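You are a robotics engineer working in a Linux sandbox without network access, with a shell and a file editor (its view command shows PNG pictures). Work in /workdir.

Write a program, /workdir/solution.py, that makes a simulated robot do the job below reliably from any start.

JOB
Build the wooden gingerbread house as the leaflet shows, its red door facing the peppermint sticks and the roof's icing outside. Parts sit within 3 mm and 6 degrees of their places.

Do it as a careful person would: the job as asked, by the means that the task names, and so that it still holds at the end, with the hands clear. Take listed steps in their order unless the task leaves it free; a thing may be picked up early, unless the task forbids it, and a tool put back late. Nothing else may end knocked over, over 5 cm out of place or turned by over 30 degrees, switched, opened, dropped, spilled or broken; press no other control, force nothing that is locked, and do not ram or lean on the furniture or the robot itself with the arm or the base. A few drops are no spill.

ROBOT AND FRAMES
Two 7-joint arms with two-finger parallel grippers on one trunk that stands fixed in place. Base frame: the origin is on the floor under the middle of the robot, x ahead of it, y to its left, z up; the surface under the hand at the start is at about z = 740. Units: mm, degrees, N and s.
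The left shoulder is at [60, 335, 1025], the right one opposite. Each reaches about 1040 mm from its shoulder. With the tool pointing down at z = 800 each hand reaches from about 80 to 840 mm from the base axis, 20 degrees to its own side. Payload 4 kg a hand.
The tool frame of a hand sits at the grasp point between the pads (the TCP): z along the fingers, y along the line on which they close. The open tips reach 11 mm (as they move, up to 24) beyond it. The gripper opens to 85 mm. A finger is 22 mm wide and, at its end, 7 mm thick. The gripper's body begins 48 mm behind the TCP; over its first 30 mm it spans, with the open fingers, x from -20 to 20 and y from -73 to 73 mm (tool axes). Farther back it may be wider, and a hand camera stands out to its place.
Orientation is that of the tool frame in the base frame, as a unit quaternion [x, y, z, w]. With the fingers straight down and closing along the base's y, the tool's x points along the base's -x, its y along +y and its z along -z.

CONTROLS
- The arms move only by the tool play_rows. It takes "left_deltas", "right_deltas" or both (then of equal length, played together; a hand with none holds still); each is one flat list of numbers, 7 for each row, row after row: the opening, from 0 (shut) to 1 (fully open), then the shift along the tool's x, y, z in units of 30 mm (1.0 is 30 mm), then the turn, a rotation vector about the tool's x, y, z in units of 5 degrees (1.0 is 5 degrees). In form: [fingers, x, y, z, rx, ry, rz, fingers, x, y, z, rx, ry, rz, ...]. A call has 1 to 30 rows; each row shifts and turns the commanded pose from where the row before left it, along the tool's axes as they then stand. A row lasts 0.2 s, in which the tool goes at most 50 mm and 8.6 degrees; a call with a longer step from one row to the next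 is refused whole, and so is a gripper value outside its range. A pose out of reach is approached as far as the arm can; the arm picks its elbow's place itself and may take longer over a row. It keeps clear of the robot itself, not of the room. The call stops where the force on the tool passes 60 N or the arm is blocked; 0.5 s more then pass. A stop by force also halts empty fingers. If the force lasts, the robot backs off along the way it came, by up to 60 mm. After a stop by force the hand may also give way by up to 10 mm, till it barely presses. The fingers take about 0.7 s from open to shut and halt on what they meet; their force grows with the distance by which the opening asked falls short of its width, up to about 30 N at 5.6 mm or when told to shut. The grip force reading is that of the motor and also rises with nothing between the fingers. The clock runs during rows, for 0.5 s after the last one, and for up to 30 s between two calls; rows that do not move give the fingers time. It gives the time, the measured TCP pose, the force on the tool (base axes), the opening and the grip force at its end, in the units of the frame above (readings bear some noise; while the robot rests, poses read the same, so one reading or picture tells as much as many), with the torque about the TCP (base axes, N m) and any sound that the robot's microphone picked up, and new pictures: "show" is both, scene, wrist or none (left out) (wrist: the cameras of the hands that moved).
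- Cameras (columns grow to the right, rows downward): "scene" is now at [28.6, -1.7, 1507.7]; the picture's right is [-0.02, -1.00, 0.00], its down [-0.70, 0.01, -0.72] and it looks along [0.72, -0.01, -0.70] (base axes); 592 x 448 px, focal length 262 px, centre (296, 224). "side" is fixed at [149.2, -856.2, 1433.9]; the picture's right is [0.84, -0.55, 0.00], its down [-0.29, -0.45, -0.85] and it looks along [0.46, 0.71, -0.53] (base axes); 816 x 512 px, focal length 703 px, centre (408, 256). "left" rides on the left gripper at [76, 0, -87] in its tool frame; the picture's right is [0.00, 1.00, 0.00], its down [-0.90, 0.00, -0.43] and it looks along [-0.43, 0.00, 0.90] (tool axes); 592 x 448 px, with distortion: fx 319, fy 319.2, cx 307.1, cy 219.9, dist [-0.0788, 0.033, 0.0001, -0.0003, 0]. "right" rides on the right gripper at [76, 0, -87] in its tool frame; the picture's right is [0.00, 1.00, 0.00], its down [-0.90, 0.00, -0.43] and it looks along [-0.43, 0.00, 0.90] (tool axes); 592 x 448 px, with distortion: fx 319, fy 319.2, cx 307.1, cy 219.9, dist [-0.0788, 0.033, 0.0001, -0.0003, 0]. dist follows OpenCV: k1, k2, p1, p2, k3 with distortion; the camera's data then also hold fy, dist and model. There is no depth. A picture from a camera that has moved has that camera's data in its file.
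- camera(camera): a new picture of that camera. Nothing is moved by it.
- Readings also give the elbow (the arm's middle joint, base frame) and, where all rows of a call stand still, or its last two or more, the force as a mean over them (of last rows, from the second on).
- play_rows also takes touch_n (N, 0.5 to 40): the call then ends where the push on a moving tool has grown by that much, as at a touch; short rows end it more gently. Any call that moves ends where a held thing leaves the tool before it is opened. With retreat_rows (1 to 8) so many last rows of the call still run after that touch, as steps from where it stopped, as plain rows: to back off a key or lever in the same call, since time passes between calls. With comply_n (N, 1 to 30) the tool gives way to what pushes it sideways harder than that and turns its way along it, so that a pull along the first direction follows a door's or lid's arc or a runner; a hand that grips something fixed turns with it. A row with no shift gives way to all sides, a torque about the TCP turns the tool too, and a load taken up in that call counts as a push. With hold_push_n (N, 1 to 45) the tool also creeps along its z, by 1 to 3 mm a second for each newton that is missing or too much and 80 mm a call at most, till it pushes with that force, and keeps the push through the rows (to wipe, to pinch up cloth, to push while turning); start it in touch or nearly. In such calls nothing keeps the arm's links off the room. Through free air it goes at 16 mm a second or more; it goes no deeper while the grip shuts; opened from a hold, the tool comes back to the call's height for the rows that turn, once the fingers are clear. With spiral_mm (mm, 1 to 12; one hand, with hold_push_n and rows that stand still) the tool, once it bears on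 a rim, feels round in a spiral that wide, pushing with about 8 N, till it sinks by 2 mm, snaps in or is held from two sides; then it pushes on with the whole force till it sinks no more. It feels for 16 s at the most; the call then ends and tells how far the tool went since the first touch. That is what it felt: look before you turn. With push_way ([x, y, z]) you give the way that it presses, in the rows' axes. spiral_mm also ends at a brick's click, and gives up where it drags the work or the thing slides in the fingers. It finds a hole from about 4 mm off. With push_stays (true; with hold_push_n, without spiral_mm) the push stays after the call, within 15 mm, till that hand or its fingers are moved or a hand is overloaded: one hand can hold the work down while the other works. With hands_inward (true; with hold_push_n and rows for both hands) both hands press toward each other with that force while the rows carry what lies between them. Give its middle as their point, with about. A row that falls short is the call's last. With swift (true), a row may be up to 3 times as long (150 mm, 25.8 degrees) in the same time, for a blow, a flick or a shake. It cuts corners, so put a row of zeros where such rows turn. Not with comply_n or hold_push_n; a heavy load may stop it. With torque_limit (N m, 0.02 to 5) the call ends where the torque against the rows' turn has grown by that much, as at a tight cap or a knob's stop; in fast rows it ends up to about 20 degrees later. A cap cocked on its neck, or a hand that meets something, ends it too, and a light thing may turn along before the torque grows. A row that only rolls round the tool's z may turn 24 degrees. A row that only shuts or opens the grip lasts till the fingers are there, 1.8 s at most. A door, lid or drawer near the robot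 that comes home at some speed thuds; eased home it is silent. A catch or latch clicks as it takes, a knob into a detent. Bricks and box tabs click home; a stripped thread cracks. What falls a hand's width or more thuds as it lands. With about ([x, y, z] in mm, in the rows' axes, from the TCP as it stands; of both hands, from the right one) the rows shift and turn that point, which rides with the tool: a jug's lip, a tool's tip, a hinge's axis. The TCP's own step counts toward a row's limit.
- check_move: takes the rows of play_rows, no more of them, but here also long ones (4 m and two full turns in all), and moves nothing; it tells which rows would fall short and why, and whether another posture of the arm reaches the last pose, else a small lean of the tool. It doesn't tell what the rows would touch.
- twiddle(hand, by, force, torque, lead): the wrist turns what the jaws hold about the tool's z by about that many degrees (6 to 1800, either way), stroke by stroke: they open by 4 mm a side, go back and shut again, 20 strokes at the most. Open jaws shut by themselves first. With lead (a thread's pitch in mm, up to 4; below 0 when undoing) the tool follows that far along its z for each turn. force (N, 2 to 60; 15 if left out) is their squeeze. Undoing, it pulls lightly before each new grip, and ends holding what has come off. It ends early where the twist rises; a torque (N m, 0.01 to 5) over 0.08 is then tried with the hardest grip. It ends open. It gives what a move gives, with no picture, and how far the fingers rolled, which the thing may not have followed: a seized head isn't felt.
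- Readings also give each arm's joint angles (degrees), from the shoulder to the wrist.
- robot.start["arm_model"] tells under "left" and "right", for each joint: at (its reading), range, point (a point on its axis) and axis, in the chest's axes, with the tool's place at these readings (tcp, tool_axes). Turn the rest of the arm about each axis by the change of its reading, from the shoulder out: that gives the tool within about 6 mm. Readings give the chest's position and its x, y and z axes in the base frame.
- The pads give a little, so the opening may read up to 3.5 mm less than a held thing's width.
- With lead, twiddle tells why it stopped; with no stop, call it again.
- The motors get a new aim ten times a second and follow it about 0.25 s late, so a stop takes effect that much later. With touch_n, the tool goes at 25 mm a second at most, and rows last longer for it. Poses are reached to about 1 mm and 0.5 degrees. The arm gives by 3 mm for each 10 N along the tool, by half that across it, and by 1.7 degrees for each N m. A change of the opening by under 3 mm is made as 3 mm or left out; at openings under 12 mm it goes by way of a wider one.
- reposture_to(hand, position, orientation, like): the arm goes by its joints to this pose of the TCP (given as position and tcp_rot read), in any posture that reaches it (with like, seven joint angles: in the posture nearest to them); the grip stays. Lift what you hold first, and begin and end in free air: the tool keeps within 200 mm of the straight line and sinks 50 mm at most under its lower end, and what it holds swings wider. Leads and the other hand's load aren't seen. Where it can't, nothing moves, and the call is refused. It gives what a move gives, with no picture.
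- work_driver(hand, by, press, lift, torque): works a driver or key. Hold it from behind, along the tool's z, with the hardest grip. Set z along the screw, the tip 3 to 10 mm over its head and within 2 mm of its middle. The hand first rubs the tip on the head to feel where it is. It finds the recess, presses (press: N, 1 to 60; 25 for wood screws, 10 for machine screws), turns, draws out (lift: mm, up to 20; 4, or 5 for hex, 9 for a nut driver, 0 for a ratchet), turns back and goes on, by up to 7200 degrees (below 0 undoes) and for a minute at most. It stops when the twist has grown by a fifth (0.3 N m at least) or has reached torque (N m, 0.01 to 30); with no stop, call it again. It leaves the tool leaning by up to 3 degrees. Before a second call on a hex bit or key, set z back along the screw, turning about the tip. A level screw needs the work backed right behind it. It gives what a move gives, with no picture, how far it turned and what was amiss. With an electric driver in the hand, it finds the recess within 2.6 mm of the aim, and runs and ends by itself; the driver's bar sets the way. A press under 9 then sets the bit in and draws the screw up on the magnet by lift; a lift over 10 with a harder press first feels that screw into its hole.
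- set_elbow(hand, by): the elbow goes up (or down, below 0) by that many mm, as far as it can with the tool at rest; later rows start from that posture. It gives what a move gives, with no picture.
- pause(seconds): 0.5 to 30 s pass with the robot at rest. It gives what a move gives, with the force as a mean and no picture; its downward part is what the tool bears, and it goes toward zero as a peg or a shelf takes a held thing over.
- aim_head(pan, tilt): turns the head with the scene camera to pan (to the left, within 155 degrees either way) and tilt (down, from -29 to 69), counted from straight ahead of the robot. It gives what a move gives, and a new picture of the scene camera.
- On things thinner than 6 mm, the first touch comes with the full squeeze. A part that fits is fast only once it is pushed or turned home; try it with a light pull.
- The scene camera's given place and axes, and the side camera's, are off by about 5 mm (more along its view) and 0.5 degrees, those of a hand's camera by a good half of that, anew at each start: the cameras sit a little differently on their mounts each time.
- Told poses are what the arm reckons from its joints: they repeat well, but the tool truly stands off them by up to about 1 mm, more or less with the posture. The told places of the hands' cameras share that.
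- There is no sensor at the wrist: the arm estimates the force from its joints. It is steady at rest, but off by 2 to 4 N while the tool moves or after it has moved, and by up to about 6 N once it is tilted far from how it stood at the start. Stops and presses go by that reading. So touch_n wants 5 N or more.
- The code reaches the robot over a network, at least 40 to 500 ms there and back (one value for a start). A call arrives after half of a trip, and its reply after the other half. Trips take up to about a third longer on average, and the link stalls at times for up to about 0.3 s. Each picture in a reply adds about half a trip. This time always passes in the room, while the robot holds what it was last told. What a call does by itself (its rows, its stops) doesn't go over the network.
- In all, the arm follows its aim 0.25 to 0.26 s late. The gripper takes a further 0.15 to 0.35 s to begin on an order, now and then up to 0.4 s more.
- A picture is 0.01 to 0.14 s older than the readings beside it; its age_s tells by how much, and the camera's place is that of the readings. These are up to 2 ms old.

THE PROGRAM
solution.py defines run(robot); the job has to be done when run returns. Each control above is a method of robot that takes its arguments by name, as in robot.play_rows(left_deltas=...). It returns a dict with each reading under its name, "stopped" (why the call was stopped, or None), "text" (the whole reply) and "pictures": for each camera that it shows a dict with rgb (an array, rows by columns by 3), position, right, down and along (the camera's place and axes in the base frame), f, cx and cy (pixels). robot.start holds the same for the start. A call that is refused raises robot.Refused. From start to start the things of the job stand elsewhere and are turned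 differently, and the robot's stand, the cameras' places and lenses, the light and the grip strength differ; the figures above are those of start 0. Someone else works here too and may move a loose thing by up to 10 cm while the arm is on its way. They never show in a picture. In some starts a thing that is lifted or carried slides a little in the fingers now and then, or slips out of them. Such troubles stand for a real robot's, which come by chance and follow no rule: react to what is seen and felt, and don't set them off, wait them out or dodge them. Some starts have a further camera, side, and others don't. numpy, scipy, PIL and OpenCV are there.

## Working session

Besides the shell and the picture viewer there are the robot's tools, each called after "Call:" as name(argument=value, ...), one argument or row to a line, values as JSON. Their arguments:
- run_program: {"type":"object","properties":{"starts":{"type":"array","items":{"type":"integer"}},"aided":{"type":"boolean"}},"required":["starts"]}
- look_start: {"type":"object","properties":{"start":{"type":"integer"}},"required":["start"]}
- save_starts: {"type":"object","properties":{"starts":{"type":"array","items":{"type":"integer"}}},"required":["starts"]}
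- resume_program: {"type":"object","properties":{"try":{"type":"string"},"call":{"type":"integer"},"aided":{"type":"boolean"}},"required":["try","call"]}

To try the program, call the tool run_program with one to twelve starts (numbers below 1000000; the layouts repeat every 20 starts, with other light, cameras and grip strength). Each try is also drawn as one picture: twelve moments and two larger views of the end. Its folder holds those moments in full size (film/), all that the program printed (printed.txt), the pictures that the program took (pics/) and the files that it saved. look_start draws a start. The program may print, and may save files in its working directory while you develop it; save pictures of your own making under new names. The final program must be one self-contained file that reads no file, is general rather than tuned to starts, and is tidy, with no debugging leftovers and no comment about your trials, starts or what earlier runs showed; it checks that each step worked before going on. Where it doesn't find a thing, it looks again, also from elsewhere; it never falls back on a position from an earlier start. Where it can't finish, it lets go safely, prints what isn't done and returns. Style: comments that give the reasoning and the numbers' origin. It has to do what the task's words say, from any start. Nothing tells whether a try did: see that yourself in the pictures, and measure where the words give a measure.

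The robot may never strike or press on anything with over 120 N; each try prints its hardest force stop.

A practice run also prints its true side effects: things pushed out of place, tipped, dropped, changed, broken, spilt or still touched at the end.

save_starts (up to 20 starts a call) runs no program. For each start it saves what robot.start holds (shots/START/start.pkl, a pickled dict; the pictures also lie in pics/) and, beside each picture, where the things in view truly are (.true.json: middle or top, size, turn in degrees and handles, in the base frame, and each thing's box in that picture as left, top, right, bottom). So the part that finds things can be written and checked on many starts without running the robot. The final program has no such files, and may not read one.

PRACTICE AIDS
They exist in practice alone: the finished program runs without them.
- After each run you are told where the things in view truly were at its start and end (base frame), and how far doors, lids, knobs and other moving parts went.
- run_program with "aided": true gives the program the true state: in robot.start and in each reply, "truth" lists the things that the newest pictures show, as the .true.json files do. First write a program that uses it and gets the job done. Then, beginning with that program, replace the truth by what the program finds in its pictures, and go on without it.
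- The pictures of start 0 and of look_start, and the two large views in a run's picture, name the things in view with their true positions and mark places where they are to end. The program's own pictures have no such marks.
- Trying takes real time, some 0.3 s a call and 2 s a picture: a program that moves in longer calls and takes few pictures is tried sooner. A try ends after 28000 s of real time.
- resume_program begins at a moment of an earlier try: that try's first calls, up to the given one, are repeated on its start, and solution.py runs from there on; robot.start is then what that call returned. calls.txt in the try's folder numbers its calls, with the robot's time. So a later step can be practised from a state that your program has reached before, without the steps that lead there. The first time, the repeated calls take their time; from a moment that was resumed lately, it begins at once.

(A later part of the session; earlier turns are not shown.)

Call:
run_program(
  starts=[230,231,232,233,234,235,236,237,238,239],
)

```text
start 230: the program ran to its end; ended at 655 s after 438 calls; force stops 0; side effects: none; picture: runs/065_start230/film.png
truly, at the start (base frame, mm): door gable middle [462.0, 250.0, 825.0], turned -90.0 degrees; window gable middle [514.0, 250.0, 825.0], turned -90.0 degrees; side wall panel middle [414.0, 250.0, 799.0], turned -90.0 degrees; side wall panel middle [364.0, 250.0, 799.0], turned -90.0 degrees; roof panel middle [517.0, -250.0, 801.0], turned -90.0 degrees; roof panel middle [467.0, -250.0, 801.0], turned -90.0 degrees; chimney middle [404.0, -250.0, 792.0], turned -90.0 degrees; fir tree middle [309.0, 290.0, 802.0], turned -90.0 degrees; fir tree middle [309.0, 210.0, 802.0], turned -90.0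 degrees; peppermint stick middle [364.0, -195.0, 790.0], turned -90.0 degrees; peppermint stick middle [364.0, -305.0, 790.0], turned -90.0 degrees; red gumdrop middle [309.0, -305.0, 777.0], turned -90.0 degrees; yellow gumdrop middle [309.0, -195.0, 777.0], turned -90.0 degrees; green gumdrop middle [309.0, -250.0, 777.0], turned -90.0 degrees; snow base middle [399.0, 0.0, 764.0], turned -90.0 degrees; slotted block middle [409.0, 250.0, 763.0], turned -90.0 degrees
truly, at the end (base frame, mm): door gable middle [382.0, 0.0, 827.0], turned -90.0 degrees; window gable middle [474.0, 1.0, 827.0], turned -90.0 degrees; side wall panel middle [429.0, -49.0, 801.0], turned -180.0 degrees; side wall panel middle [429.0, 50.0, 801.0], turned -180.0 degrees; roof panel middle [429.0, 33.0, 865.0], turned -180.0 degrees; roof panel middle [429.0, -32.0, 865.0], turned 0.0 degrees; chimney middle [428.0, 0.0, 902.0], turned -90.0 degrees; fir tree middle [377.0, -98.0, 804.0], turned -90.0 degrees; fir tree middle [377.0, 98.0, 804.0], turned -90.0 degrees; peppermint stick middle [352.0, 32.0, 792.0], turned 0.0 degrees; peppermint stick middle [352.0, -31.0, 792.0], turned -1.0 degrees; red gumdrop middle [323.0, 80.0, 779.0], turned -30.0 degrees; yellow gumdrop middle [319.0, 0.0, 779.0], turned 0.0 degrees; green gumdrop middle [323.0, -80.0, 779.0], turned 15.0 degrees; slotted block middle [409.0, 250.0, 763.0], turned -90.0 degrees; slotted block middle [409.0, -250.0, 763.0], turned -90.0 degrees
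The house is built.

start 231: the program ran to its end; ended at 594 s after 422 calls; force stops 0; side effects: none; picture: runs/065_start231/film.png
truly, at the start (base frame, mm): door gable middle [462.0, 300.0, 825.0], turned -90.0 degrees; window gable middle [514.0, 300.0, 825.0], turned -90.0 degrees; side wall panel middle [414.0, 300.0, 799.0], turned -90.0 degrees; side wall panel middle [364.0, 300.0, 799.0], turned -90.0 degrees; roof panel middle [517.0, -200.0, 801.0], turned -90.0 degrees; roof panel middle [467.0, -200.0, 801.0], turned -90.0 degrees; chimney middle [404.0, -200.0, 792.0], turned -90.0 degrees; fir tree middle [309.0, 340.0, 802.0], turned -90.0 degrees; fir tree middle [309.0, 260.0, 802.0], turned -90.0 degrees; peppermint stick middle [364.0, -145.0, 790.0], turned -90.0 degrees; peppermint stick middle [364.0, -255.0, 790.0], turned -90.0 degrees; red gumdrop middle [309.0, -255.0, 777.0], turned -90.0 degrees; yellow gumdrop middle [309.0, -145.0, 777.0], turned -90.0 degrees; green gumdrop middle [309.0, -200.0, 777.0], turned -90.0 degrees; slotted block middle [409.0, -200.0, 763.0], turned -90.0 degrees; slotted block middle [409.0, 300.0, 763.0], turned -90.0 degrees
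truly, at the end (base frame, mm): door gable middle [383.0, 50.0, 827.0], turned -90.0 degrees; window gable middle [474.0, 50.0, 827.0], turned -90.0 degrees; side wall panel middle [429.0, 0.0, 801.0], turned 180.0 degrees; side wall panel middle [429.0, 100.0, 801.0], turned -180.0 degrees; roof panel middle [429.0, 83.0, 865.0], turned 180.0 degrees; roof panel middle [428.0, 17.0, 865.0], turned 0.0 degrees; chimney middle [429.0, 50.0, 902.0], turned -90.0 degrees; fir tree middle [377.0, -48.0, 804.0], turned -90.0 degrees; fir tree middle [377.0, 148.0, 804.0], turned -90.0 degrees; peppermint stick middle [352.0, 82.0, 792.0], turned 0.0 degrees; peppermint stick middle [352.0, 18.0, 792.0], turned 0.0 degrees; red gumdrop middle [323.0, 130.0, 779.0], turned -30.0 degrees; yellow gumdrop middle [319.0, 50.0, 779.0], turned 0.0 degrees; green gumdrop middle [323.0, -29.0, 779.0], turned 15.0 degrees; slotted block middle [409.0, 300.0, 763.0], turned -90.0 degrees; slotted block middle [409.0, -200.0, 763.0], turned -90.0 degrees
The house is built.

start 232: the program ran to its end; ended at 593 s after 439 calls; force stops 0; side effects: none; picture: runs/065_start232/film.png
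truly, at the start (base frame, mm): door gable middle [462.0, 250.0, 825.0], turned -90.0 degrees; window gable middle [514.0, 250.0, 825.0], turned -90.0 degrees; side wall panel middle [414.0, 250.0, 799.0], turned -90.0 degrees; side wall panel middle [364.0, 250.0, 799.0], turned -90.0 degrees; roof panel middle [517.0, -250.0, 801.0], turned -90.0 degrees; roof panel middle [467.0, -250.0, 801.0], turned -90.0 degrees; chimney middle [404.0, -250.0, 792.0], turned -90.0 degrees; fir tree middle [309.0, 290.0, 802.0], turned -90.0 degrees; fir tree middle [309.0, 210.0, 802.0], turned -90.0 degrees; peppermint stick middle [364.0, -195.0, 790.0], turned -90.0 degrees; peppermint stick middle [364.0, -305.0, 790.0], turned -90.0 degrees; red gumdrop middle [309.0, -305.0, 777.0], turned -90.0 degrees; yellow gumdrop middle [309.0, -195.0, 777.0], turned -90.0 degrees; green gumdrop middle [309.0, -250.0, 777.0], turned -90.0 degrees; slotted block middle [409.0, -250.0, 763.0], turned -90.0 degrees; gingerbread house leaflet middle [737.0, -312.0, 873.0], turned -84.0 degrees
truly, at the end (base frame, mm): door gable middle [382.0, 0.0, 827.0], turned -90.0 degrees; window gable middle [476.0, 0.0, 827.0], turned -90.0 degrees; side wall panel middle [429.0, -50.0, 801.0], turned 180.0 degrees; side wall panel middle [429.0, 51.0, 801.0], turned -180.0 degrees; roof panel middle [429.0, 33.0, 865.0], turned -180.0 degrees; roof panel middle [428.0, -33.0, 865.0], turned 0.0 degrees; chimney middle [429.0, 0.0, 902.0], turned -90.0 degrees; fir tree middle [377.0, -98.0, 804.0], turned -90.0 degrees; fir tree middle [377.0, 98.0, 804.0], turned -90.0 degrees; peppermint stick middle [352.0, 32.0, 792.0], turned 0.0 degrees; peppermint stick middle [352.0, -31.0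, 792.0], turned 0.0 degrees; red gumdrop middle [323.0, 80.0, 779.0], turned -30.0 degrees; yellow gumdrop middle [319.0, 0.0, 779.0], turned 0.0 degrees; green gumdrop middle [323.0, -79.0, 779.0], turned 15.0 degrees; slotted block middle [409.0, -250.0, 763.0], turned -90.0 degrees; slotted block middle [409.0, 250.0, 763.0], turned -90.0 degrees
The house is built.

start 233: the program ran to its end; ended at 596 s after 426 calls; force stops 0; side effects: none; picture: runs/065_start233/film.png
truly, at the start (base frame, mm): door gable middle [462.0, 250.0, 825.0], turned -90.0 degrees; window gable middle [514.0, 250.0, 825.0], turned -90.0 degrees; side wall panel middle [414.0, 250.0, 799.0], turned -90.0 degrees; side wall panel middle [364.0, 250.0, 799.0], turned -90.0 degrees; roof panel middle [517.0, -250.0, 801.0], turned -90.0 degrees; roof panel middle [467.0, -250.0, 801.0], turned -90.0 degrees; chimney middle [404.0, -250.0, 792.0], turned -90.0 degrees; fir tree middle [309.0, 290.0, 802.0], turned -90.0 degrees; fir tree middle [309.0, 210.0, 802.0], turned -90.0 degrees; peppermint stick middle [364.0, -195.0, 790.0], turned -90.0 degrees; peppermint stick middle [364.0, -305.0, 790.0], turned -90.0 degrees; red gumdrop middle [309.0, -305.0, 777.0], turned -90.0 degrees; yellow gumdrop middle [309.0, -195.0, 777.0], turned -90.0 degrees; green gumdrop middle [309.0, -250.0, 777.0], turned -90.0 degrees; slotted block middle [409.0, 250.0, 763.0], turned -90.0 degrees; slotted block middle [409.0, -250.0, 763.0], turned -90.0 degrees
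truly, at the end (base frame, mm): door gable middle [382.0, 0.0, 827.0], turned -90.0 degrees; window gable middle [474.0, 0.0, 827.0], turned -90.0 degrees; side wall panel middle [429.0, -50.0, 801.0], turned -180.0 degrees; side wall panel middle [429.0, 50.0, 801.0], turned -180.0 degrees; roof panel middle [430.0, 33.0, 865.0], turned 180.0 degrees; roof panel middle [429.0, -33.0, 865.0], turned 0.0 degrees; chimney middle [430.0, 0.0, 902.0], turned -90.0 degrees; fir tree middle [377.0, -98.0, 804.0], turned -90.0 degrees; fir tree middle [377.0, 98.0, 804.0], turned -90.0 degrees; peppermint stick middle [352.0, 32.0, 792.0], turned 0.0 degrees; peppermint stick middle [352.0, -32.0, 792.0], turned 0.0 degrees; red gumdrop middle [323.0, 80.0, 779.0], turned -30.0 degrees; yellow gumdrop middle [319.0, 0.0, 779.0], turned 0.0 degrees; green gumdrop middle [323.0, -80.0, 779.0], turned 15.0 degrees; slotted block middle [409.0, 250.0, 763.0], turned -90.0 degrees; slotted block middle [409.0, -250.0, 763.0], turned -90.0 degrees
The house is built.

start 234: the program ran to its end; ended at 576 s after 422 calls; force stops 0; side effects: none; picture: runs/065_start234/film.png
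truly, at the start (base frame, mm): door gable middle [462.0, 300.0, 825.0], turned -90.0 degrees; window gable middle [514.0, 300.0, 825.0], turned -90.0 degrees; side wall panel middle [414.0, 300.0, 799.0], turned -90.0 degrees; side wall panel middle [364.0, 300.0, 799.0], turned -90.0 degrees; roof panel middle [517.0, -200.0, 801.0], turned -90.0 degrees; roof panel middle [467.0, -200.0, 801.0], turned -90.0 degrees; chimney middle [404.0, -200.0, 792.0], turned -90.0 degrees; fir tree middle [309.0, 340.0, 802.0], turned -90.0 degrees; fir tree middle [309.0, 260.0, 802.0], turned -90.0 degrees; peppermint stick middle [364.0, -145.0, 790.0], turned -90.0 degrees; peppermint stick middle [364.0, -255.0, 790.0], turned -90.0 degrees; red gumdrop middle [309.0, -255.0, 777.0], turned -90.0 degrees; yellow gumdrop middle [309.0, -145.0, 777.0], turned -90.0 degrees; green gumdrop middle [309.0, -200.0, 777.0], turned -90.0 degrees; slotted block middle [409.0, 300.0, 763.0], turned -90.0 degrees; slotted block middle [409.0, -200.0, 763.0], turned -90.0 degrees
truly, at the end (base frame, mm): door gable middle [382.0, 50.0, 827.0], turned -90.0 degrees; window gable middle [474.0, 50.0, 827.0], turned -90.0 degrees; side wall panel middle [429.0, 0.0, 801.0], turned -180.0 degrees; side wall panel middle [429.0, 100.0, 801.0], turned 180.0 degrees; roof panel middle [429.0, 83.0, 865.0], turned -180.0 degrees; roof panel middle [430.0, 17.0, 865.0], turned 0.0 degrees; chimney middle [430.0, 50.0, 902.0], turned -90.0 degrees; fir tree middle [377.0, -48.0, 804.0], turned -90.0 degrees; fir tree middle [377.0, 148.0, 804.0], turned -90.0 degrees; peppermint stick middle [352.0, 82.0, 792.0], turned 0.0 degrees; peppermint stick middle [352.0, 18.0, 792.0], turned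 0.0 degrees; red gumdrop middle [323.0, 130.0, 779.0], turned -30.0 degrees; yellow gumdrop middle [319.0, 50.0, 779.0], turned 0.0 degrees; green gumdrop middle [323.0, -30.0, 779.0], turned 15.0 degrees; slotted block middle [409.0, -200.0, 763.0], turned -90.0 degrees; slotted block middle [409.0, 300.0, 763.0], turned -90.0 degrees
The house is built.

start 235: the program ran to its end; ended at 756 s after 548 calls; force stops 0; side effects: none; picture: runs/065_start235/film.png
truly, at the start (base frame, mm): door gable middle [562.0, 350.0, 825.0], turned -90.0 degrees; window gable middle [614.0, 350.0, 825.0], turned -90.0 degrees; side wall panel middle [514.0, 350.0, 799.0], turned -90.0 degrees; side wall panel middle [464.0, 350.0, 799.0], turned -90.0 degrees; roof panel middle [617.0, -150.0, 801.0], turned -90.0 degrees; roof panel middle [567.0, -150.0, 801.0], turned -90.0 degrees; chimney middle [504.0, -150.0, 792.0], turned -90.0 degrees; fir tree middle [409.0, 390.0, 802.0], turned -90.0 degrees; fir tree middle [409.0, 310.0, 802.0], turned -90.0 degrees; peppermint stick middle [464.0, -95.0, 790.0], turned -90.0 degrees; peppermint stick middle [464.0, -205.0, 790.0], turned -90.0 degrees; red gumdrop middle [409.0, -205.0, 777.0], turned -90.0 degrees; yellow gumdrop middle [409.0, -95.0, 777.0], turned -90.0 degrees; green gumdrop middle [409.0, -150.0, 777.0], turned -90.0 degrees; slotted block middle [509.0, 350.0, 763.0], turned -90.0 degrees; slotted block middle [509.0, -150.0, 763.0], turned -90.0 degrees
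truly, at the end (base frame, mm): door gable middle [483.0, 100.0, 827.0], turned -90.0 degrees; window gable middle [574.0, 100.0, 827.0], turned -90.0 degrees; side wall panel middle [529.0, 51.0, 801.0], turned -180.0 degrees; side wall panel middle [529.0, 150.0, 801.0], turned 180.0 degrees; roof panel middle [530.0, 133.0, 865.0], turned 180.0 degrees; roof panel middle [529.0, 67.0, 865.0], turned 0.0 degrees; chimney middle [530.0, 100.0, 902.0], turned -90.0 degrees; fir tree middle [477.0, 3.0, 804.0], turned -90.0 degrees; fir tree middle [477.0, 198.0, 804.0], turned -90.0 degrees; peppermint stick middle [452.0, 132.0, 792.0], turned 0.0 degrees; peppermint stick middle [452.0, 68.0, 792.0], turned 0.0 degrees; red gumdrop middle [423.0, 180.0, 779.0], turned -30.0 degrees; yellow gumdrop middle [419.0, 100.0, 779.0], turned 1.0 degrees; green gumdrop middle [423.0, 20.0, 779.0], turned 16.0 degrees; slotted block middle [509.0, 350.0, 763.0], turned -90.0 degrees; slotted block middle [509.0, -150.0, 763.0], turned -90.0 degrees
the right stick slipped out of the fingers; trying again
The house is built.

start 236: the program ran to its end; ended at 581 s after 416 calls; force stops 0; side effects: none; picture: runs/065_start236/film.png
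truly, at the start (base frame, mm): door gable middle [512.0, 200.0, 825.0], turned -90.0 degrees; window gable middle [564.0, 200.0, 825.0], turned -90.0 degrees; side wall panel middle [464.0, 200.0, 799.0], turned -90.0 degrees; side wall panel middle [414.0, 200.0, 799.0], turned -90.0 degrees; roof panel middle [567.0, -300.0, 801.0], turned -90.0 degrees; roof panel middle [517.0, -300.0, 801.0], turned -90.0 degrees; chimney middle [454.0, -300.0, 792.0], turned -90.0 degrees; fir tree middle [359.0, 240.0, 802.0], turned -90.0 degrees; fir tree middle [359.0, 160.0, 802.0], turned -90.0 degrees; peppermint stick middle [414.0, -245.0, 790.0], turned -90.0 degrees; peppermint stick middle [414.0, -355.0, 790.0], turned -90.0 degrees; red gumdrop middle [359.0, -355.0, 777.0], turned -90.0 degrees; yellow gumdrop middle [359.0, -245.0, 777.0], turned -90.0 degrees; green gumdrop middle [359.0, -300.0, 777.0], turned -90.0 degrees; slotted block middle [459.0, -300.0, 763.0], turned -90.0 degrees; slotted block middle [459.0, 200.0, 763.0], turned -90.0 degrees
truly, at the end (base frame, mm): door gable middle [432.0, -50.0, 827.0], turned -90.0 degrees; window gable middle [524.0, -50.0, 827.0], turned -90.0 degrees; side wall panel middle [479.0, -100.0, 801.0], turned 180.0 degrees; side wall panel middle [479.0, 0.0, 801.0], turned 180.0 degrees; roof panel middle [480.0, -17.0, 865.0], turned -180.0 degrees; roof panel middle [480.0, -83.0, 865.0], turned 0.0 degrees; chimney middle [480.0, -50.0, 902.0], turned -90.0 degrees; fir tree middle [427.0, -147.0, 804.0], turned -90.0 degrees; fir tree middle [427.0, 48.0, 804.0], turned -90.0 degrees; peppermint stick middle [402.0, -18.0, 792.0], turned 0.0 degrees; peppermint stick middle [402.0, -82.0, 792.0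], turned 0.0 degrees; red gumdrop middle [373.0, 31.0, 779.0], turned -30.0 degrees; yellow gumdrop middle [369.0, -50.0, 779.0], turned 0.0 degrees; green gumdrop middle [373.0, -130.0, 779.0], turned 14.0 degrees; slotted block middle [459.0, -300.0, 763.0], turned -90.0 degrees; slotted block middle [459.0, 200.0, 763.0], turned -90.0 degrees
The house is built.

start 237: the program ran to its end; ended at 1018 s after 561 calls; force stops 0; side effects: none; picture: runs/065_start237/film.png
truly, at the start (base frame, mm): door gable middle [462.0, 250.0, 825.0], turned -90.0 degrees; window gable middle [514.0, 250.0, 825.0], turned -90.0 degrees; side wall panel middle [414.0, 250.0, 799.0], turned -90.0 degrees; side wall panel middle [364.0, 250.0, 799.0], turned -90.0 degrees; roof panel middle [517.0, -250.0, 801.0], turned -90.0 degrees; roof panel middle [467.0, -250.0, 801.0], turned -90.0 degrees; chimney middle [404.0, -250.0, 792.0], turned -90.0 degrees; fir tree middle [309.0, 290.0, 802.0], turned -90.0 degrees; fir tree middle [309.0, 210.0, 802.0], turned -90.0 degrees; peppermint stick middle [364.0, -195.0, 790.0], turned -90.0 degrees; peppermint stick middle [364.0, -305.0, 790.0], turned -90.0 degrees; red gumdrop middle [309.0, -305.0, 777.0], turned -90.0 degrees; yellow gumdrop middle [309.0, -195.0, 777.0], turned -90.0 degrees; green gumdrop middle [309.0, -250.0, 777.0], turned -90.0 degrees; slotted block middle [409.0, 250.0, 763.0], turned -90.0 degrees; snow base middle [399.0, 0.0, 764.0], turned -90.0 degrees
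truly, at the end (base frame, mm): door gable middle [377.0, 0.0, 827.0], turned -90.0 degrees; window gable middle [480.0, 0.0, 827.0], turned -90.0 degrees; side wall panel middle [432.0, -49.0, 809.0], turned -180.0 degrees; side wall panel middle [364.0, 250.0, 799.0], turned -90.0 degrees; roof panel middle [517.0, -250.0, 801.0], turned -90.0 degrees; roof panel middle [467.0, -250.0, 801.0], turned -90.0 degrees; chimney middle [404.0, -250.0, 792.0], turned -90.0 degrees; fir tree middle [309.0, 290.0, 802.0], turned -90.0 degrees; fir tree middle [309.0, 210.0, 802.0], turned -90.0 degrees; peppermint stick middle [364.0, -195.0, 790.0], turned -90.0 degrees; peppermint stick middle [364.0, -305.0, 790.0], turned -90.0 degrees; red gumdrop middle [309.0, -305.0, 777.0], turned -90.0 degrees; yellow gumdrop middle [309.0, -195.0, 777.0], turned -90.0 degrees; green gumdrop middle [309.0, -250.0, 777.0], turned -90.0 degrees; slotted block middle [409.0, 250.0, 763.0], turned -90.0 degrees; slotted block middle [409.0, -250.0, 763.0], turned -90.0 degrees
the left hand fell short of its aim; trying again
the window gable still leans; trying again
the window gable still leans; trying again
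the window gable still leans; trying again
the window gable still leans; trying again
the window gable still leans; trying again
the window gable still leans; trying again
the window gable still leans; trying again
the window gable still leans; trying again
the window gable still leans; trying again
the window gable still leans; trying again
the window gable still leans; trying again
the window gable still leans; trying again
the window gable still leans; trying again
the window gable still leans; trying again
the window gable still leans; trying again
the window gable still leans; trying again
the window gable still leans; trying again
Not finished: the window gable gave trouble too often. Not done: window gable, door gable, right wall, left wall, right roof panel, left roof panel, chimney, left stick, right stick, left tree, right tree, red gumdrop, yellow gumdrop, green gumdrop.

start 238: the program ran to its end; ended at 618 s after 419 calls; force stops 0; side effects: none; picture: runs/065_start238/film.png
truly, at the start (base frame, mm): door gable middle [512.0, 200.0, 825.0], turned -90.0 degrees; window gable middle [564.0, 200.0, 825.0], turned -90.0 degrees; side wall panel middle [464.0, 200.0, 799.0], turned -90.0 degrees; side wall panel middle [414.0, 200.0, 799.0], turned -90.0 degrees; roof panel middle [567.0, -300.0, 801.0], turned -90.0 degrees; roof panel middle [517.0, -300.0, 801.0], turned -90.0 degrees; chimney middle [454.0, -300.0, 792.0], turned -90.0 degrees; fir tree middle [359.0, 240.0, 802.0], turned -90.0 degrees; fir tree middle [359.0, 160.0, 802.0], turned -90.0 degrees; peppermint stick middle [414.0, -245.0, 790.0], turned -90.0 degrees; peppermint stick middle [414.0, -355.0, 790.0], turned -90.0 degrees; red gumdrop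 middle [359.0, -355.0, 777.0], turned -90.0 degrees; yellow gumdrop middle [359.0, -245.0, 777.0], turned -90.0 degrees; green gumdrop middle [359.0, -300.0, 777.0], turned -90.0 degrees; slotted block middle [459.0, 200.0, 763.0], turned -90.0 degrees; slotted block middle [459.0, -300.0, 763.0], turned -90.0 degrees
truly, at the end (base frame, mm): door gable middle [432.0, -50.0, 827.0], turned -90.0 degrees; window gable middle [524.0, -50.0, 827.0], turned -90.0 degrees; side wall panel middle [479.0, -100.0, 801.0], turned 180.0 degrees; side wall panel middle [479.0, 0.0, 801.0], turned -180.0 degrees; roof panel middle [479.0, -17.0, 865.0], turned -180.0 degrees; roof panel middle [479.0, -83.0, 865.0], turned 0.0 degrees; chimney middle [478.0, -50.0, 902.0], turned -90.0 degrees; fir tree middle [427.0, -148.0, 804.0], turned -90.0 degrees; fir tree middle [427.0, 48.0, 804.0], turned -90.0 degrees; peppermint stick middle [402.0, -18.0, 792.0], turned 0.0 degrees; peppermint stick middle [402.0, -82.0, 792.0], turned 0.0 degrees; red gumdrop middle [373.0, 30.0, 779.0], turned -30.0 degrees; yellow gumdrop middle [369.0, -50.0, 779.0], turned 0.0 degrees; green gumdrop middle [373.0, -130.0, 779.0], turned 15.0 degrees; slotted block middle [459.0, 200.0, 763.0], turned -90.0 degrees; slotted block middle [459.0, -300.0, 763.0], turned -90.0 degrees
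The house is built.

start 239: the program ran to its end; ended at 744 s after 442 calls; force stops 0; side effects: none; picture: runs/065_start239/film.png
truly, at the start (base frame, mm): door gable middle [462.0, 150.0, 825.0], turned -90.0 degrees; window gable middle [514.0, 150.0, 825.0], turned -90.0 degrees; side wall panel middle [414.0, 150.0, 799.0], turned -90.0 degrees; side wall panel middle [364.0, 150.0, 799.0], turned -90.0 degrees; roof panel middle [517.0, -350.0, 801.0], turned -90.0 degrees; roof panel middle [467.0, -350.0, 801.0], turned -90.0 degrees; chimney middle [404.0, -350.0, 792.0], turned -90.0 degrees; fir tree middle [309.0, 190.0, 802.0], turned -90.0 degrees; fir tree middle [309.0, 110.0, 802.0], turned -90.0 degrees; peppermint stick middle [364.0, -295.0, 790.0], turned -90.0 degrees; peppermint stick middle [364.0, -405.0, 790.0], turned -90.0 degrees; red gumdrop middle [309.0, -405.0, 777.0], turned -90.0 degrees; yellow gumdrop middle [309.0, -295.0, 777.0], turned -90.0 degrees; green gumdrop middle [309.0, -350.0, 777.0], turned -90.0 degrees; slotted block middle [409.0, -350.0, 763.0], turned -90.0 degrees; snow base middle [399.0, -100.0, 764.0], turned -90.0 degrees
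truly, at the end (base frame, mm): door gable middle [382.0, -100.0, 827.0], turned -90.0 degrees; window gable middle [474.0, -100.0, 827.0], turned -90.0 degrees; side wall panel middle [429.0, -150.0, 801.0], turned -180.0 degrees; side wall panel middle [429.0, -50.0, 801.0], turned 180.0 degrees; roof panel middle [430.0, -67.0, 865.0], turned -180.0 degrees; roof panel middle [428.0, -133.0, 865.0], turned 0.0 degrees; chimney middle [429.0, -100.0, 902.0], turned -90.0 degrees; fir tree middle [377.0, -198.0, 804.0], turned -90.0 degrees; fir tree middle [377.0, -2.0, 804.0], turned -90.0 degrees; peppermint stick middle [352.0, -68.0, 792.0], turned -1.0 degrees; peppermint stick middle [352.0, -132.0, 792.0], turned 0.0 degrees; red gumdrop middle [323.0, -20.0, 779.0], turned -30.0 degrees; yellow gumdrop middle [319.0, -100.0, 779.0], turned 0.0 degrees; green gumdrop middle [323.0, -180.0, 779.0], turned 15.0 degrees; slotted block middle [409.0, 150.0, 763.0], turned -90.0 degrees; slotted block middle [409.0, -350.0, 763.0], turned -90.0 degrees
The house is built.
```

```bash
cd /workdir; awk 'NR>=70&&NR<=150{if(p)printf "%s:%s%.1f ", $1, substr($4,1,2), $2-p; p=$2}END{print ""}' runs/065_start237/calls.txt; ls runs/065_start237/pics | grep png | sed 's/.png//g' | head -36 | tr '\n' ' '; echo; grep camera runs/065_start237/calls.txt | head -30 | awk '{printf "%s ", $1}'
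```

```text
71:pl1.6 72:pl1.3 73:ch0.3 74:pl5.9 75:pa1.3 76:ca0.2 77:pl1.3 78:pl1.2 79:pa1.3 80:ca0.3 81:pl2.4 82:pl2.6 83:pl1.8 84:pl1.6 85:pa1.2 86:ca0.3 87:ch0.4 88:pl2.5 89:pa1.3 90:ca0.2 91:pl1.4 92:pl2.3 93:pl1.4 94:pl1.6 95:pl1.3 96:ch0.3 97:pl6.2 98:pa1.3 99:ca0.2 100:pl2.4 101:pl1.7 102:pl1.8 103:re3.5 104:ch0.3 105:pl4.4 106:pa1.3 107:ca0.3 108:pl2.4 109:pl2.5 110:pa1.3 111:ca0.2 112:pl2.0 113:pl1.4 114:pl2.6 115:pl1.3 116:pl2.3 117:pl1.3 118:pl2.8 119:pl1.4 120:pl2.5 121:pl1.3 122:pl2.5 123:pl1.3 124:pl2.4 125:pl1.4 126:pl2.3 127:pl1.3 128:pl1.6 129:pa1.3 130:ca0.2 131:ch0.5 132:pl2.0 133:pa1.2 134:ca0.3 135:ch0.4 136:pl4.4 137:pa1.2 138:ca0.3 139:ch0.4 140:pl4.4 141:pa1.2 142:ca0.3 143:ch0.5 144:pl1.8 145:pa1.2 146:ca0.3 147:ch0.4 148:pl4.6 149:pa1.3 150:ca0.3 
000_left 000_right 000_scene 000_side 013_right 018_right 023_right 028_right 036_left 041_left 046_left 051_left 056_left 067_left 072_left 079_left 084_left 095_left 099_left 107_left 111_left 122_left 131_left 136_left 158_left 162_left 166_left 171_left 175_left 179_left 184_left 189_left 193_left 198_left 202_left 206_left 
10 14 18 22 28 32 36 40 44 53 57 63 67 76 80 86 90 99 107 111 130 134 138 142 146 150 154 158 162 166 
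```

View /workdir/runs/065_start237/film.png

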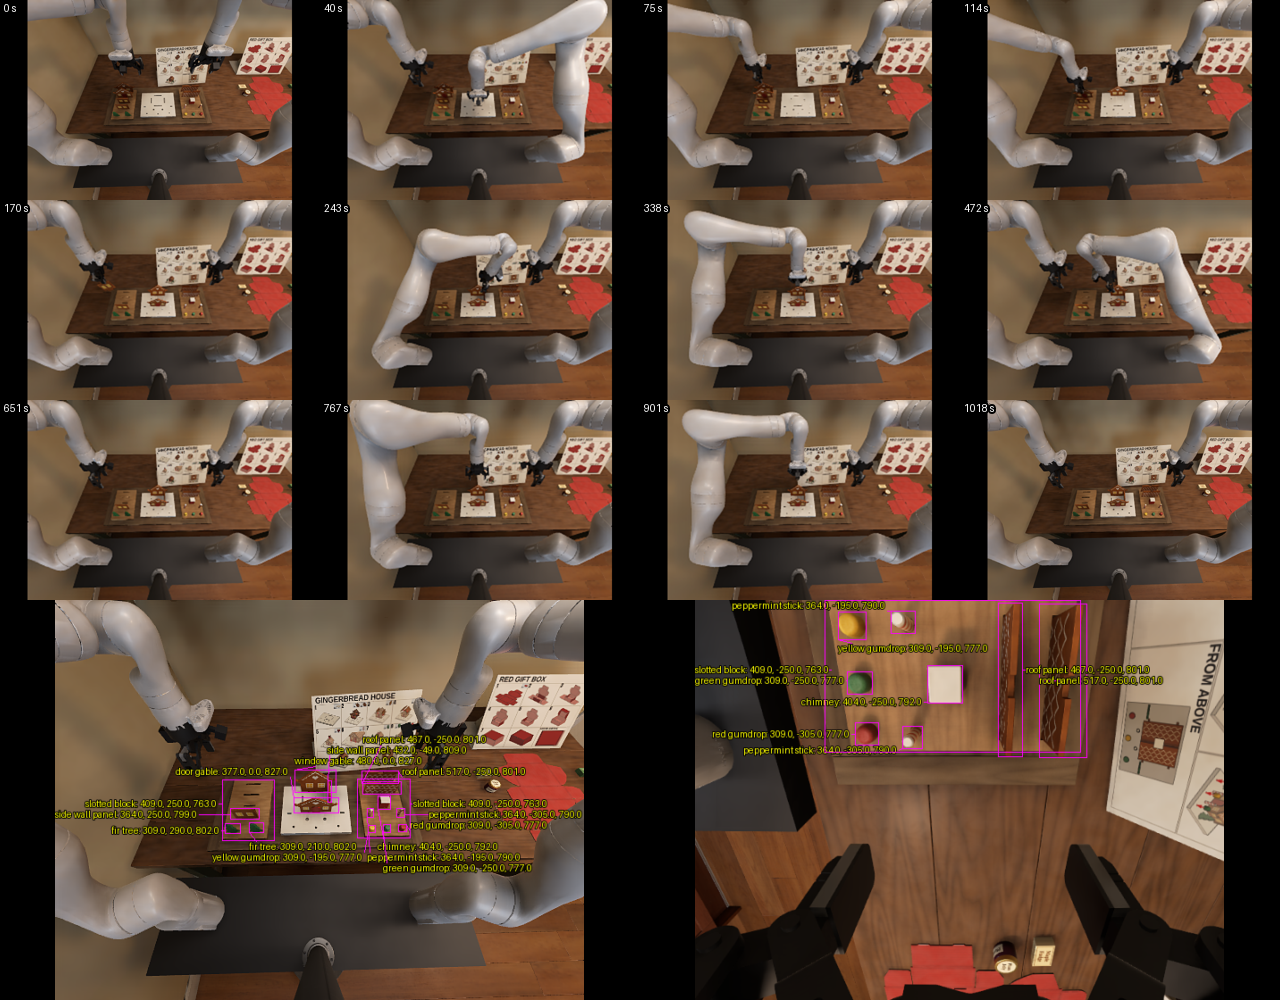

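```bash
cd /workdir && cmp solution.py keep/solution_065.py && wc -l solution.py && cat runs/065_start237/printed.txt | head -40 && sed -n 90,135p runs/065_start237/calls.txt
```

```text
2145 solution.py
the left hand fell short of its aim; trying again
the window gable still leans; trying again
the window gable still leans; trying again
the window gable still leans; trying again
the window gable still leans; trying again
the window gable still leans; trying again
the window gable still leans; trying again
the window gable still leans; trying again
the window gable still leans; trying again
the window gable still leans; trying again
the window gable still leans; trying again
the window gable still leans; trying again
the window gable still leans; trying again
the window gable still leans; trying again
the window gable still leans; trying again
the window gable still leans; trying again
the window gable still leans; trying again
the window gable still leans; trying again
Not finished: the window gable gave trouble too often. Not done: window gable, door gable, right wall, left wall, right roof panel, left roof panel, chimney, left stick, right stick, left tree, right tree, red gumdrop, yellow gumdrop, green gumdrop.
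90 144.1 s camera
91 145.5 s play_rows
92 147.8 s play_rows
93 149.2 s play_rows
94 150.8 s play_rows
95 152.1 s play_rows
96 152.4 s check_move
97 158.6 s play_rows
98 159.9 s pause
99 160.1 s camera
100 162.5 s play_rows
101 164.2 s play_rows
102 166.0 s play_rows
103 169.5 s reposture_to
104 169.8 s check_move
105 174.2 s play_rows
106 175.5 s pause
107 175.8 s camera
108 178.2 s play_rows
109 180.7 s play_rows
110 182.0 s pause
111 182.2 s camera
112 184.2 s play_rows
113 185.6 s play_rows
114 188.2 s play_rows
115 189.5 s play_rows
116 191.8 s play_rows
117 193.1 s play_rows
118 195.9 s play_rows
119 197.3 s play_rows
120 199.8 s play_rows
121 201.1 s play_rows
122 203.6 s play_rows
123 204.9 s play_rows
124 207.3 s play_rows
125 208.7 s play_rows
126 211.0 s play_rows
127 212.3 s play_rows
128 213.9 s play_rows
129 215.2 s pause
130 215.4 s camera
131 215.9 s check_move
132 217.9 s play_rows
133 219.1 s pause
134 219.4 s camera
135 219.8 s check_move
```

```bash
cd /workdir && cat src/e_*.py
```

```text
# ---------------------------------------------------------------- moving

class Trouble(Exception):
    """A step didn't go as planned; the caller looks again and decides what to do."""


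class Shortfall(Trouble):
    """From its present posture the arm can't get to its aim."""


class Failure(Exception):
    """The job can't be finished."""


def hand_pose(position, yaw, lean=(0, 0)):
    """Fingers down, turned by `yaw` about the vertical, then leaned by a level rotation vector."""
    return pose(position) @ turn(*lean) @ turn(z=yaw) @ FINGERS_DOWN


class Arm:
    """One arm with its gripper and its camera."""

    # A posture well inside all joint ranges, elbow up and outward (the two arms read alike
    # in mirrored postures). With the elbow straight up the arm may flip over at its shoulder.
    POSTURE = [-15.0, 38.0, -55.0, 95.0, 32.0, 65.0, 55.0]
    # The camera in the tool's frame, as the robot's description gives it.
    CAMERA = shift(76.2, 0, -86.9) @ turn(y=-25.45) @ turn(z=90)

    def __init__(self, robot, name):
        self.robot, self.name = robot, name
        self.side = 1 if name == 'left' else -1
        self.hand = Body('hand', gripper(85), np.eye(4))
        # Corrections: of the arm's base, of the camera's mount and colours, and of the tool's told position.
        self.world, self.mount, self.white, self.offset = np.eye(4), np.eye(4), vec(200, 200, 200), np.zeros(3)
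        self.load = self.grasp = None
        self.is_wound_up = True     # its joints may be far from POSTURE
        self.backdrop = None        # what the elbow has to keep off
        self.model = robot.start['arm_model'][name]
        self.chest = pose(robot.start['chest position'], np.transpose(robot.start['chest axes']))
        self.read(robot.start)
        self.opening = self.width

    @property
    def at(self):
        return self.hand.local

    def read(self, reply):
        self.width = reply[self.name + '_grip_width']
        self.joints = np.array(reply[self.name + '_joint angles'])
        self.hand.local = self.world @ pose(self.offset + reply[self.name + '_position'],
                                            Rotation.from_quat(reply[self.name + '_tcp_rot']).as_matrix())
        self.hand.shape = gripper(int(np.clip(round(self.width), 0, 85)))
        if self.load and self.width < self.grasp.width - 4:      # the pads give by up to 3.5 mm
            part, self.load = self.load, None
            part.put(part.pose, None)
            part.state = 'lost'
            raise Trouble('the %s slipped out of the fingers' % part.name)
        return reply

    def steps(self, waypoints, step, swing):
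        """Poses along straight lines through the waypoints, at most `step` mm and `swing` degrees apart."""
        poses = [self.at]
        for goal in waypoints:
            way, about = goal[:3, 3] - poses[-1][:3, 3], pose_step(inverse(poses[-1]) @ goal)[3:]
            count = int(max(1, np.ceil(np.linalg.norm(way) / step), np.ceil(np.linalg.norm(about) / swing)))
            poses += [pose(share * way) @ poses[-1] @ turn(*share * about) for share in np.arange(1, count + 1) / count]
        return poses[1:]

    def deltas(self, poses):
        """One row to each pose. They count from the measured pose, which makes up for what the tool lags behind."""
        steps = (pose_step(inverse(A) @ B) for A, B in zip([self.at, *poses], poses))
        return {self.name + '_deltas': [float(value) for step in steps
                                        for value in (min(1, self.opening / 85), *step[:3] / 30, *step[3:] / 5)]}

    def can_follow(self, waypoints, then=(), at_ease=True):
        """Whether the arm gets through the waypoints, which may be thinned out, and on through the poses `then`."""
        if at_ease and not self.stays_at_ease([*waypoints, *then]):
            return False
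        poses = self.steps([*waypoints[::-(len(waypoints) // 12 + 1)][::-1], *then], 400, 80)
        return 'would fall short' not in self.robot.check_move(**self.deltas(poses[:30]))['text']

    def linkage(self, joints):
        """At these joint angles: a point on each joint's axis, the axes, and the tool's pose."""
        T, points, axes = self.chest, [], []
        for point, axis, angle in zip(vec(*self.model['point']), vec(*self.model['axis']), joints - self.model['at']):
            points.append(apply(T, point))
            axes.append(T[:3, :3] @ axis)
            T = T @ pose(point) @ turn(*axis * angle) @ pose(-point)
        return np.array(points), np.array(axes), T @ pose(self.model['tcp'], np.transpose(self.model['tool_axes']))

    def solve(self, joints, goal, rise=0):
        """The joint angles at the goal, coming from these. The arm turns its joints as little as it can, so a
        pseudo-inverse foretells them to a degree or two, as long as none of them comes to its end.
        With `rise` the elbow also goes up by so many mm, in the one way that leaves the tool at rest."""
        height = self.linkage(joints)[0][3, 2] + rise
        for _ in range(6 if rise else 2):
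            points, axes, tool = self.linkage(joints)
            miss = pose_step(inverse(tool) @ goal).reshape(2, 3) @ tool[:3, :3].T
            rates = np.c_[np.radians(np.cross(axes, tool[:3, 3] - points)), axes].T
            joints = joints + np.clip(np.linalg.pinv(rates) @ miss.ravel(), -20, 20)
            if rise:
                idle = np.linalg.svd(rates)[2][-1]
                climb = np.radians(np.cross(axes[:3], points[3] - points[:3]))[:, 2] @ idle[:3]
                joints = joints + idle * np.clip((height - points[3, 2]) / climb, -8, 8)
        return joints

    def excess(self, joints):
        """How far the worst joint is past its end; below 0 if all are inside their ranges."""
        low, high = np.transpose(self.model['range'])
        return max(*joints - high, *low - joints)

    def elbow_gap(self, joints):
        """How far the elbow is from the backdrop. To keep a joint from
        passing its end, the arm swings its elbow, by up to 5 mm for each degree."""
        elbow = apply(inverse(self.backdrop.pose), self.linkage(joints)[0][3:4])
        return self.backdrop.shape.heights(elbow)[0] - 5 * max(self.excess(joints), 0)

    def foresee(self, joints, poses):
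        """The postures at these poses, for as long as the elbow has room. It is 55 mm
        in radius; where it is too near the wall already, it may at least go no nearer."""
        least, postures = min(90, self.elbow_gap(joints) - 3), []
        for goal in poses:
            joints = self.solve(joints, goal)
            if self.elbow_gap(joints) < least:
                break
            postures.append(joints)
        return postures

    def safe_stretch(self, poses):
        """As many of the poses as leave the elbow room; where there are none, the elbow is first swung up and in."""
        for _ in range(4):
            if count := len(self.foresee(self.joints, poses)):
                return poses[:count]
            self.read(self.robot.set_elbow(hand=self.name, by=40))
        self.is_wound_up = True
        raise Shortfall('the %s elbow would meet the wall' % self.name)

    def stays_at_ease(self, waypoints):
        """Whether no joint comes to its end on this way and the wrist doesn't flip over; from such
        postures the arm may find no way back. Where it is strained already, it must get no worse."""
        poses, postures = [self.at, *self.steps(waypoints, 30, 7.5)], [self.joints]
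        for _ in range(8):      # the elbow is swung as in safe_stretch
            postures += self.foresee(postures[-1], poses[len(postures):])
            if len(postures) == len(poses):
                strain = [max(self.excess(joints) + 3, 8 - joints[5]) for joints in postures]
                return max(strain) <= max(0, strain[0] + 1)
            postures[-1] = self.solve(postures[-1], poses[len(postures) - 1], 40)
        return False

    def move(self, *waypoints, step=40.0, swing=7.5, touch=None):
        """Goes through the waypoints. With `touch` (N) it stops at a touch and then gives True."""
        poses, options = self.steps(waypoints, step, swing), dict(touch_n=touch) if touch else {}
        while poses:
            stretch = self.safe_stretch(poses[:30])
            stopped = self.read(self.robot.play_rows(**self.deltas(stretch), **options))['stopped']
            self.is_wound_up |= self.joints[1] < 12 or self.joints[5] < 0      # shoulder or wrist about to flip over
            if stopped and "row's line" in stopped:
                return True
            if stopped:
                raise Trouble(stopped)
            mm, degrees = apart(self.at, stretch[-1])
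            if mm > 15 or degrees > 5:
                self.is_wound_up = True
                raise Shortfall('the %s hand fell short of its aim' % self.name)
            poses = poses[len(stretch):]
            poses[:1] = self.steps(poses[:1], step, swing)      # what it lags must not make the next row too long
        return False

    def grip(self, opening):
        self.opening = opening
        self.move(self.at)

    def reposture(self, goal):
        self.read(self.robot.reposture_to(hand=self.name, position=goal[:3, 3].tolist(), like=self.POSTURE,
                                          orientation=Rotation.from_matrix(goal[:3, :3]).as_quat().tolist()))
        self.is_wound_up = False

    def look(self):
        """A picture, once the arm has stopped creeping. The camera's told pose repeats to 0.1 mm
        in any posture and the tool's only to 1 mm, so the tool's pose is taken from the camera's."""
        self.read(self.robot.pause(seconds=0.5))
        view = View(self.robot.camera(camera=self.name)['pictures'][self.name], self.mount, self.white, self.world)
        tool = view.told @ inverse(self.CAMERA)
        self.offset = self.offset + tool[:3, 3] - self.at[:3, 3]
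        self.hand.local = tool
        return view

    def yaw_and_lean(self, T):
        """The arguments of hand_pose for T. The last joint can't pass its stop, which it meets when the
        hand is turned some 35 degrees inward from yaw 0, so yaw counts on from there."""
        axis = np.cross(-UP, T[:3, 2])
        lean = unit(axis) * np.degrees(np.arctan2(np.linalg.norm(axis), -T[2, 2]))
        level = turn(*-lean) @ T @ FINGERS_DOWN
        yaw = np.degrees(np.arctan2(level[1, 0], level[0, 0]))
        return self.side * ((self.side * yaw + 40) % 360 - 40), lean[:2]

    def outward_yaw(self, T):
        """The yaw toward the arm's own side; at 90 the last joint is at ease and the camera on the outside."""
        return self.side * self.yaw_and_lean(T)[0]

    def between(self, A, B, mm=400, degrees=30):
        """Poses from A to B, at most so far apart, that turn the way which the last joint allows."""
        (yaw_a, lean_a), (yaw_b, lean_b) = self.yaw_and_lean(A), self.yaw_and_lean(B)
        way = B[:3, 3] - A[:3, 3]
        count = int(max(np.linalg.norm(way) / mm, np.linalg.norm([yaw_b - yaw_a, *(lean_b - lean_a)]) / degrees)) + 1
        return [hand_pose(A[:3, 3] + s * way, yaw_a + s * (yaw_b - yaw_a), lean_a + s * (lean_b - lean_a))
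                for s in np.arange(count + 1) / count]


def calibrate(arm, base, sightings):
    """Finds how a hand's camera sits on its mount, and with that where the base is.

    The base stands level and still while the hand turns and leans over it. A sighting is a view,
    the base's pose as fitted to that view alone, and the fit's information.
    """
    start = base.pose
    unseen = np.diag([0.15 ** 2] * 3 + [0.04 ** 2] * 3)     # scatter of the told camera poses

    def misses(x):
        out = [x[:3] / 4, x[3:6] / 0.4, pose_step(start @ step_pose(x[6:]))[3:5] / 0.02]
        for view, seen, information in sightings:
            expected = view.pose @ inverse(view.told @ step_pose(x[:6])) @ start @ step_pose(x[6:])
            root = np.linalg.cholesky(np.linalg.inv(information + np.eye(6) * 1e-3) + unseen)
            out.append(np.linalg.solve(root, pose_step(inverse(seen) @ expected)))
        return np.concatenate(out)

    x = least_squares(misses, np.zeros(12), loss='soft_l1').x
    arm.mount = step_pose(x[:6])
    base.put(start @ step_pose(x[6:]), None)
    return abs(misses(x)[8:]).max()
```

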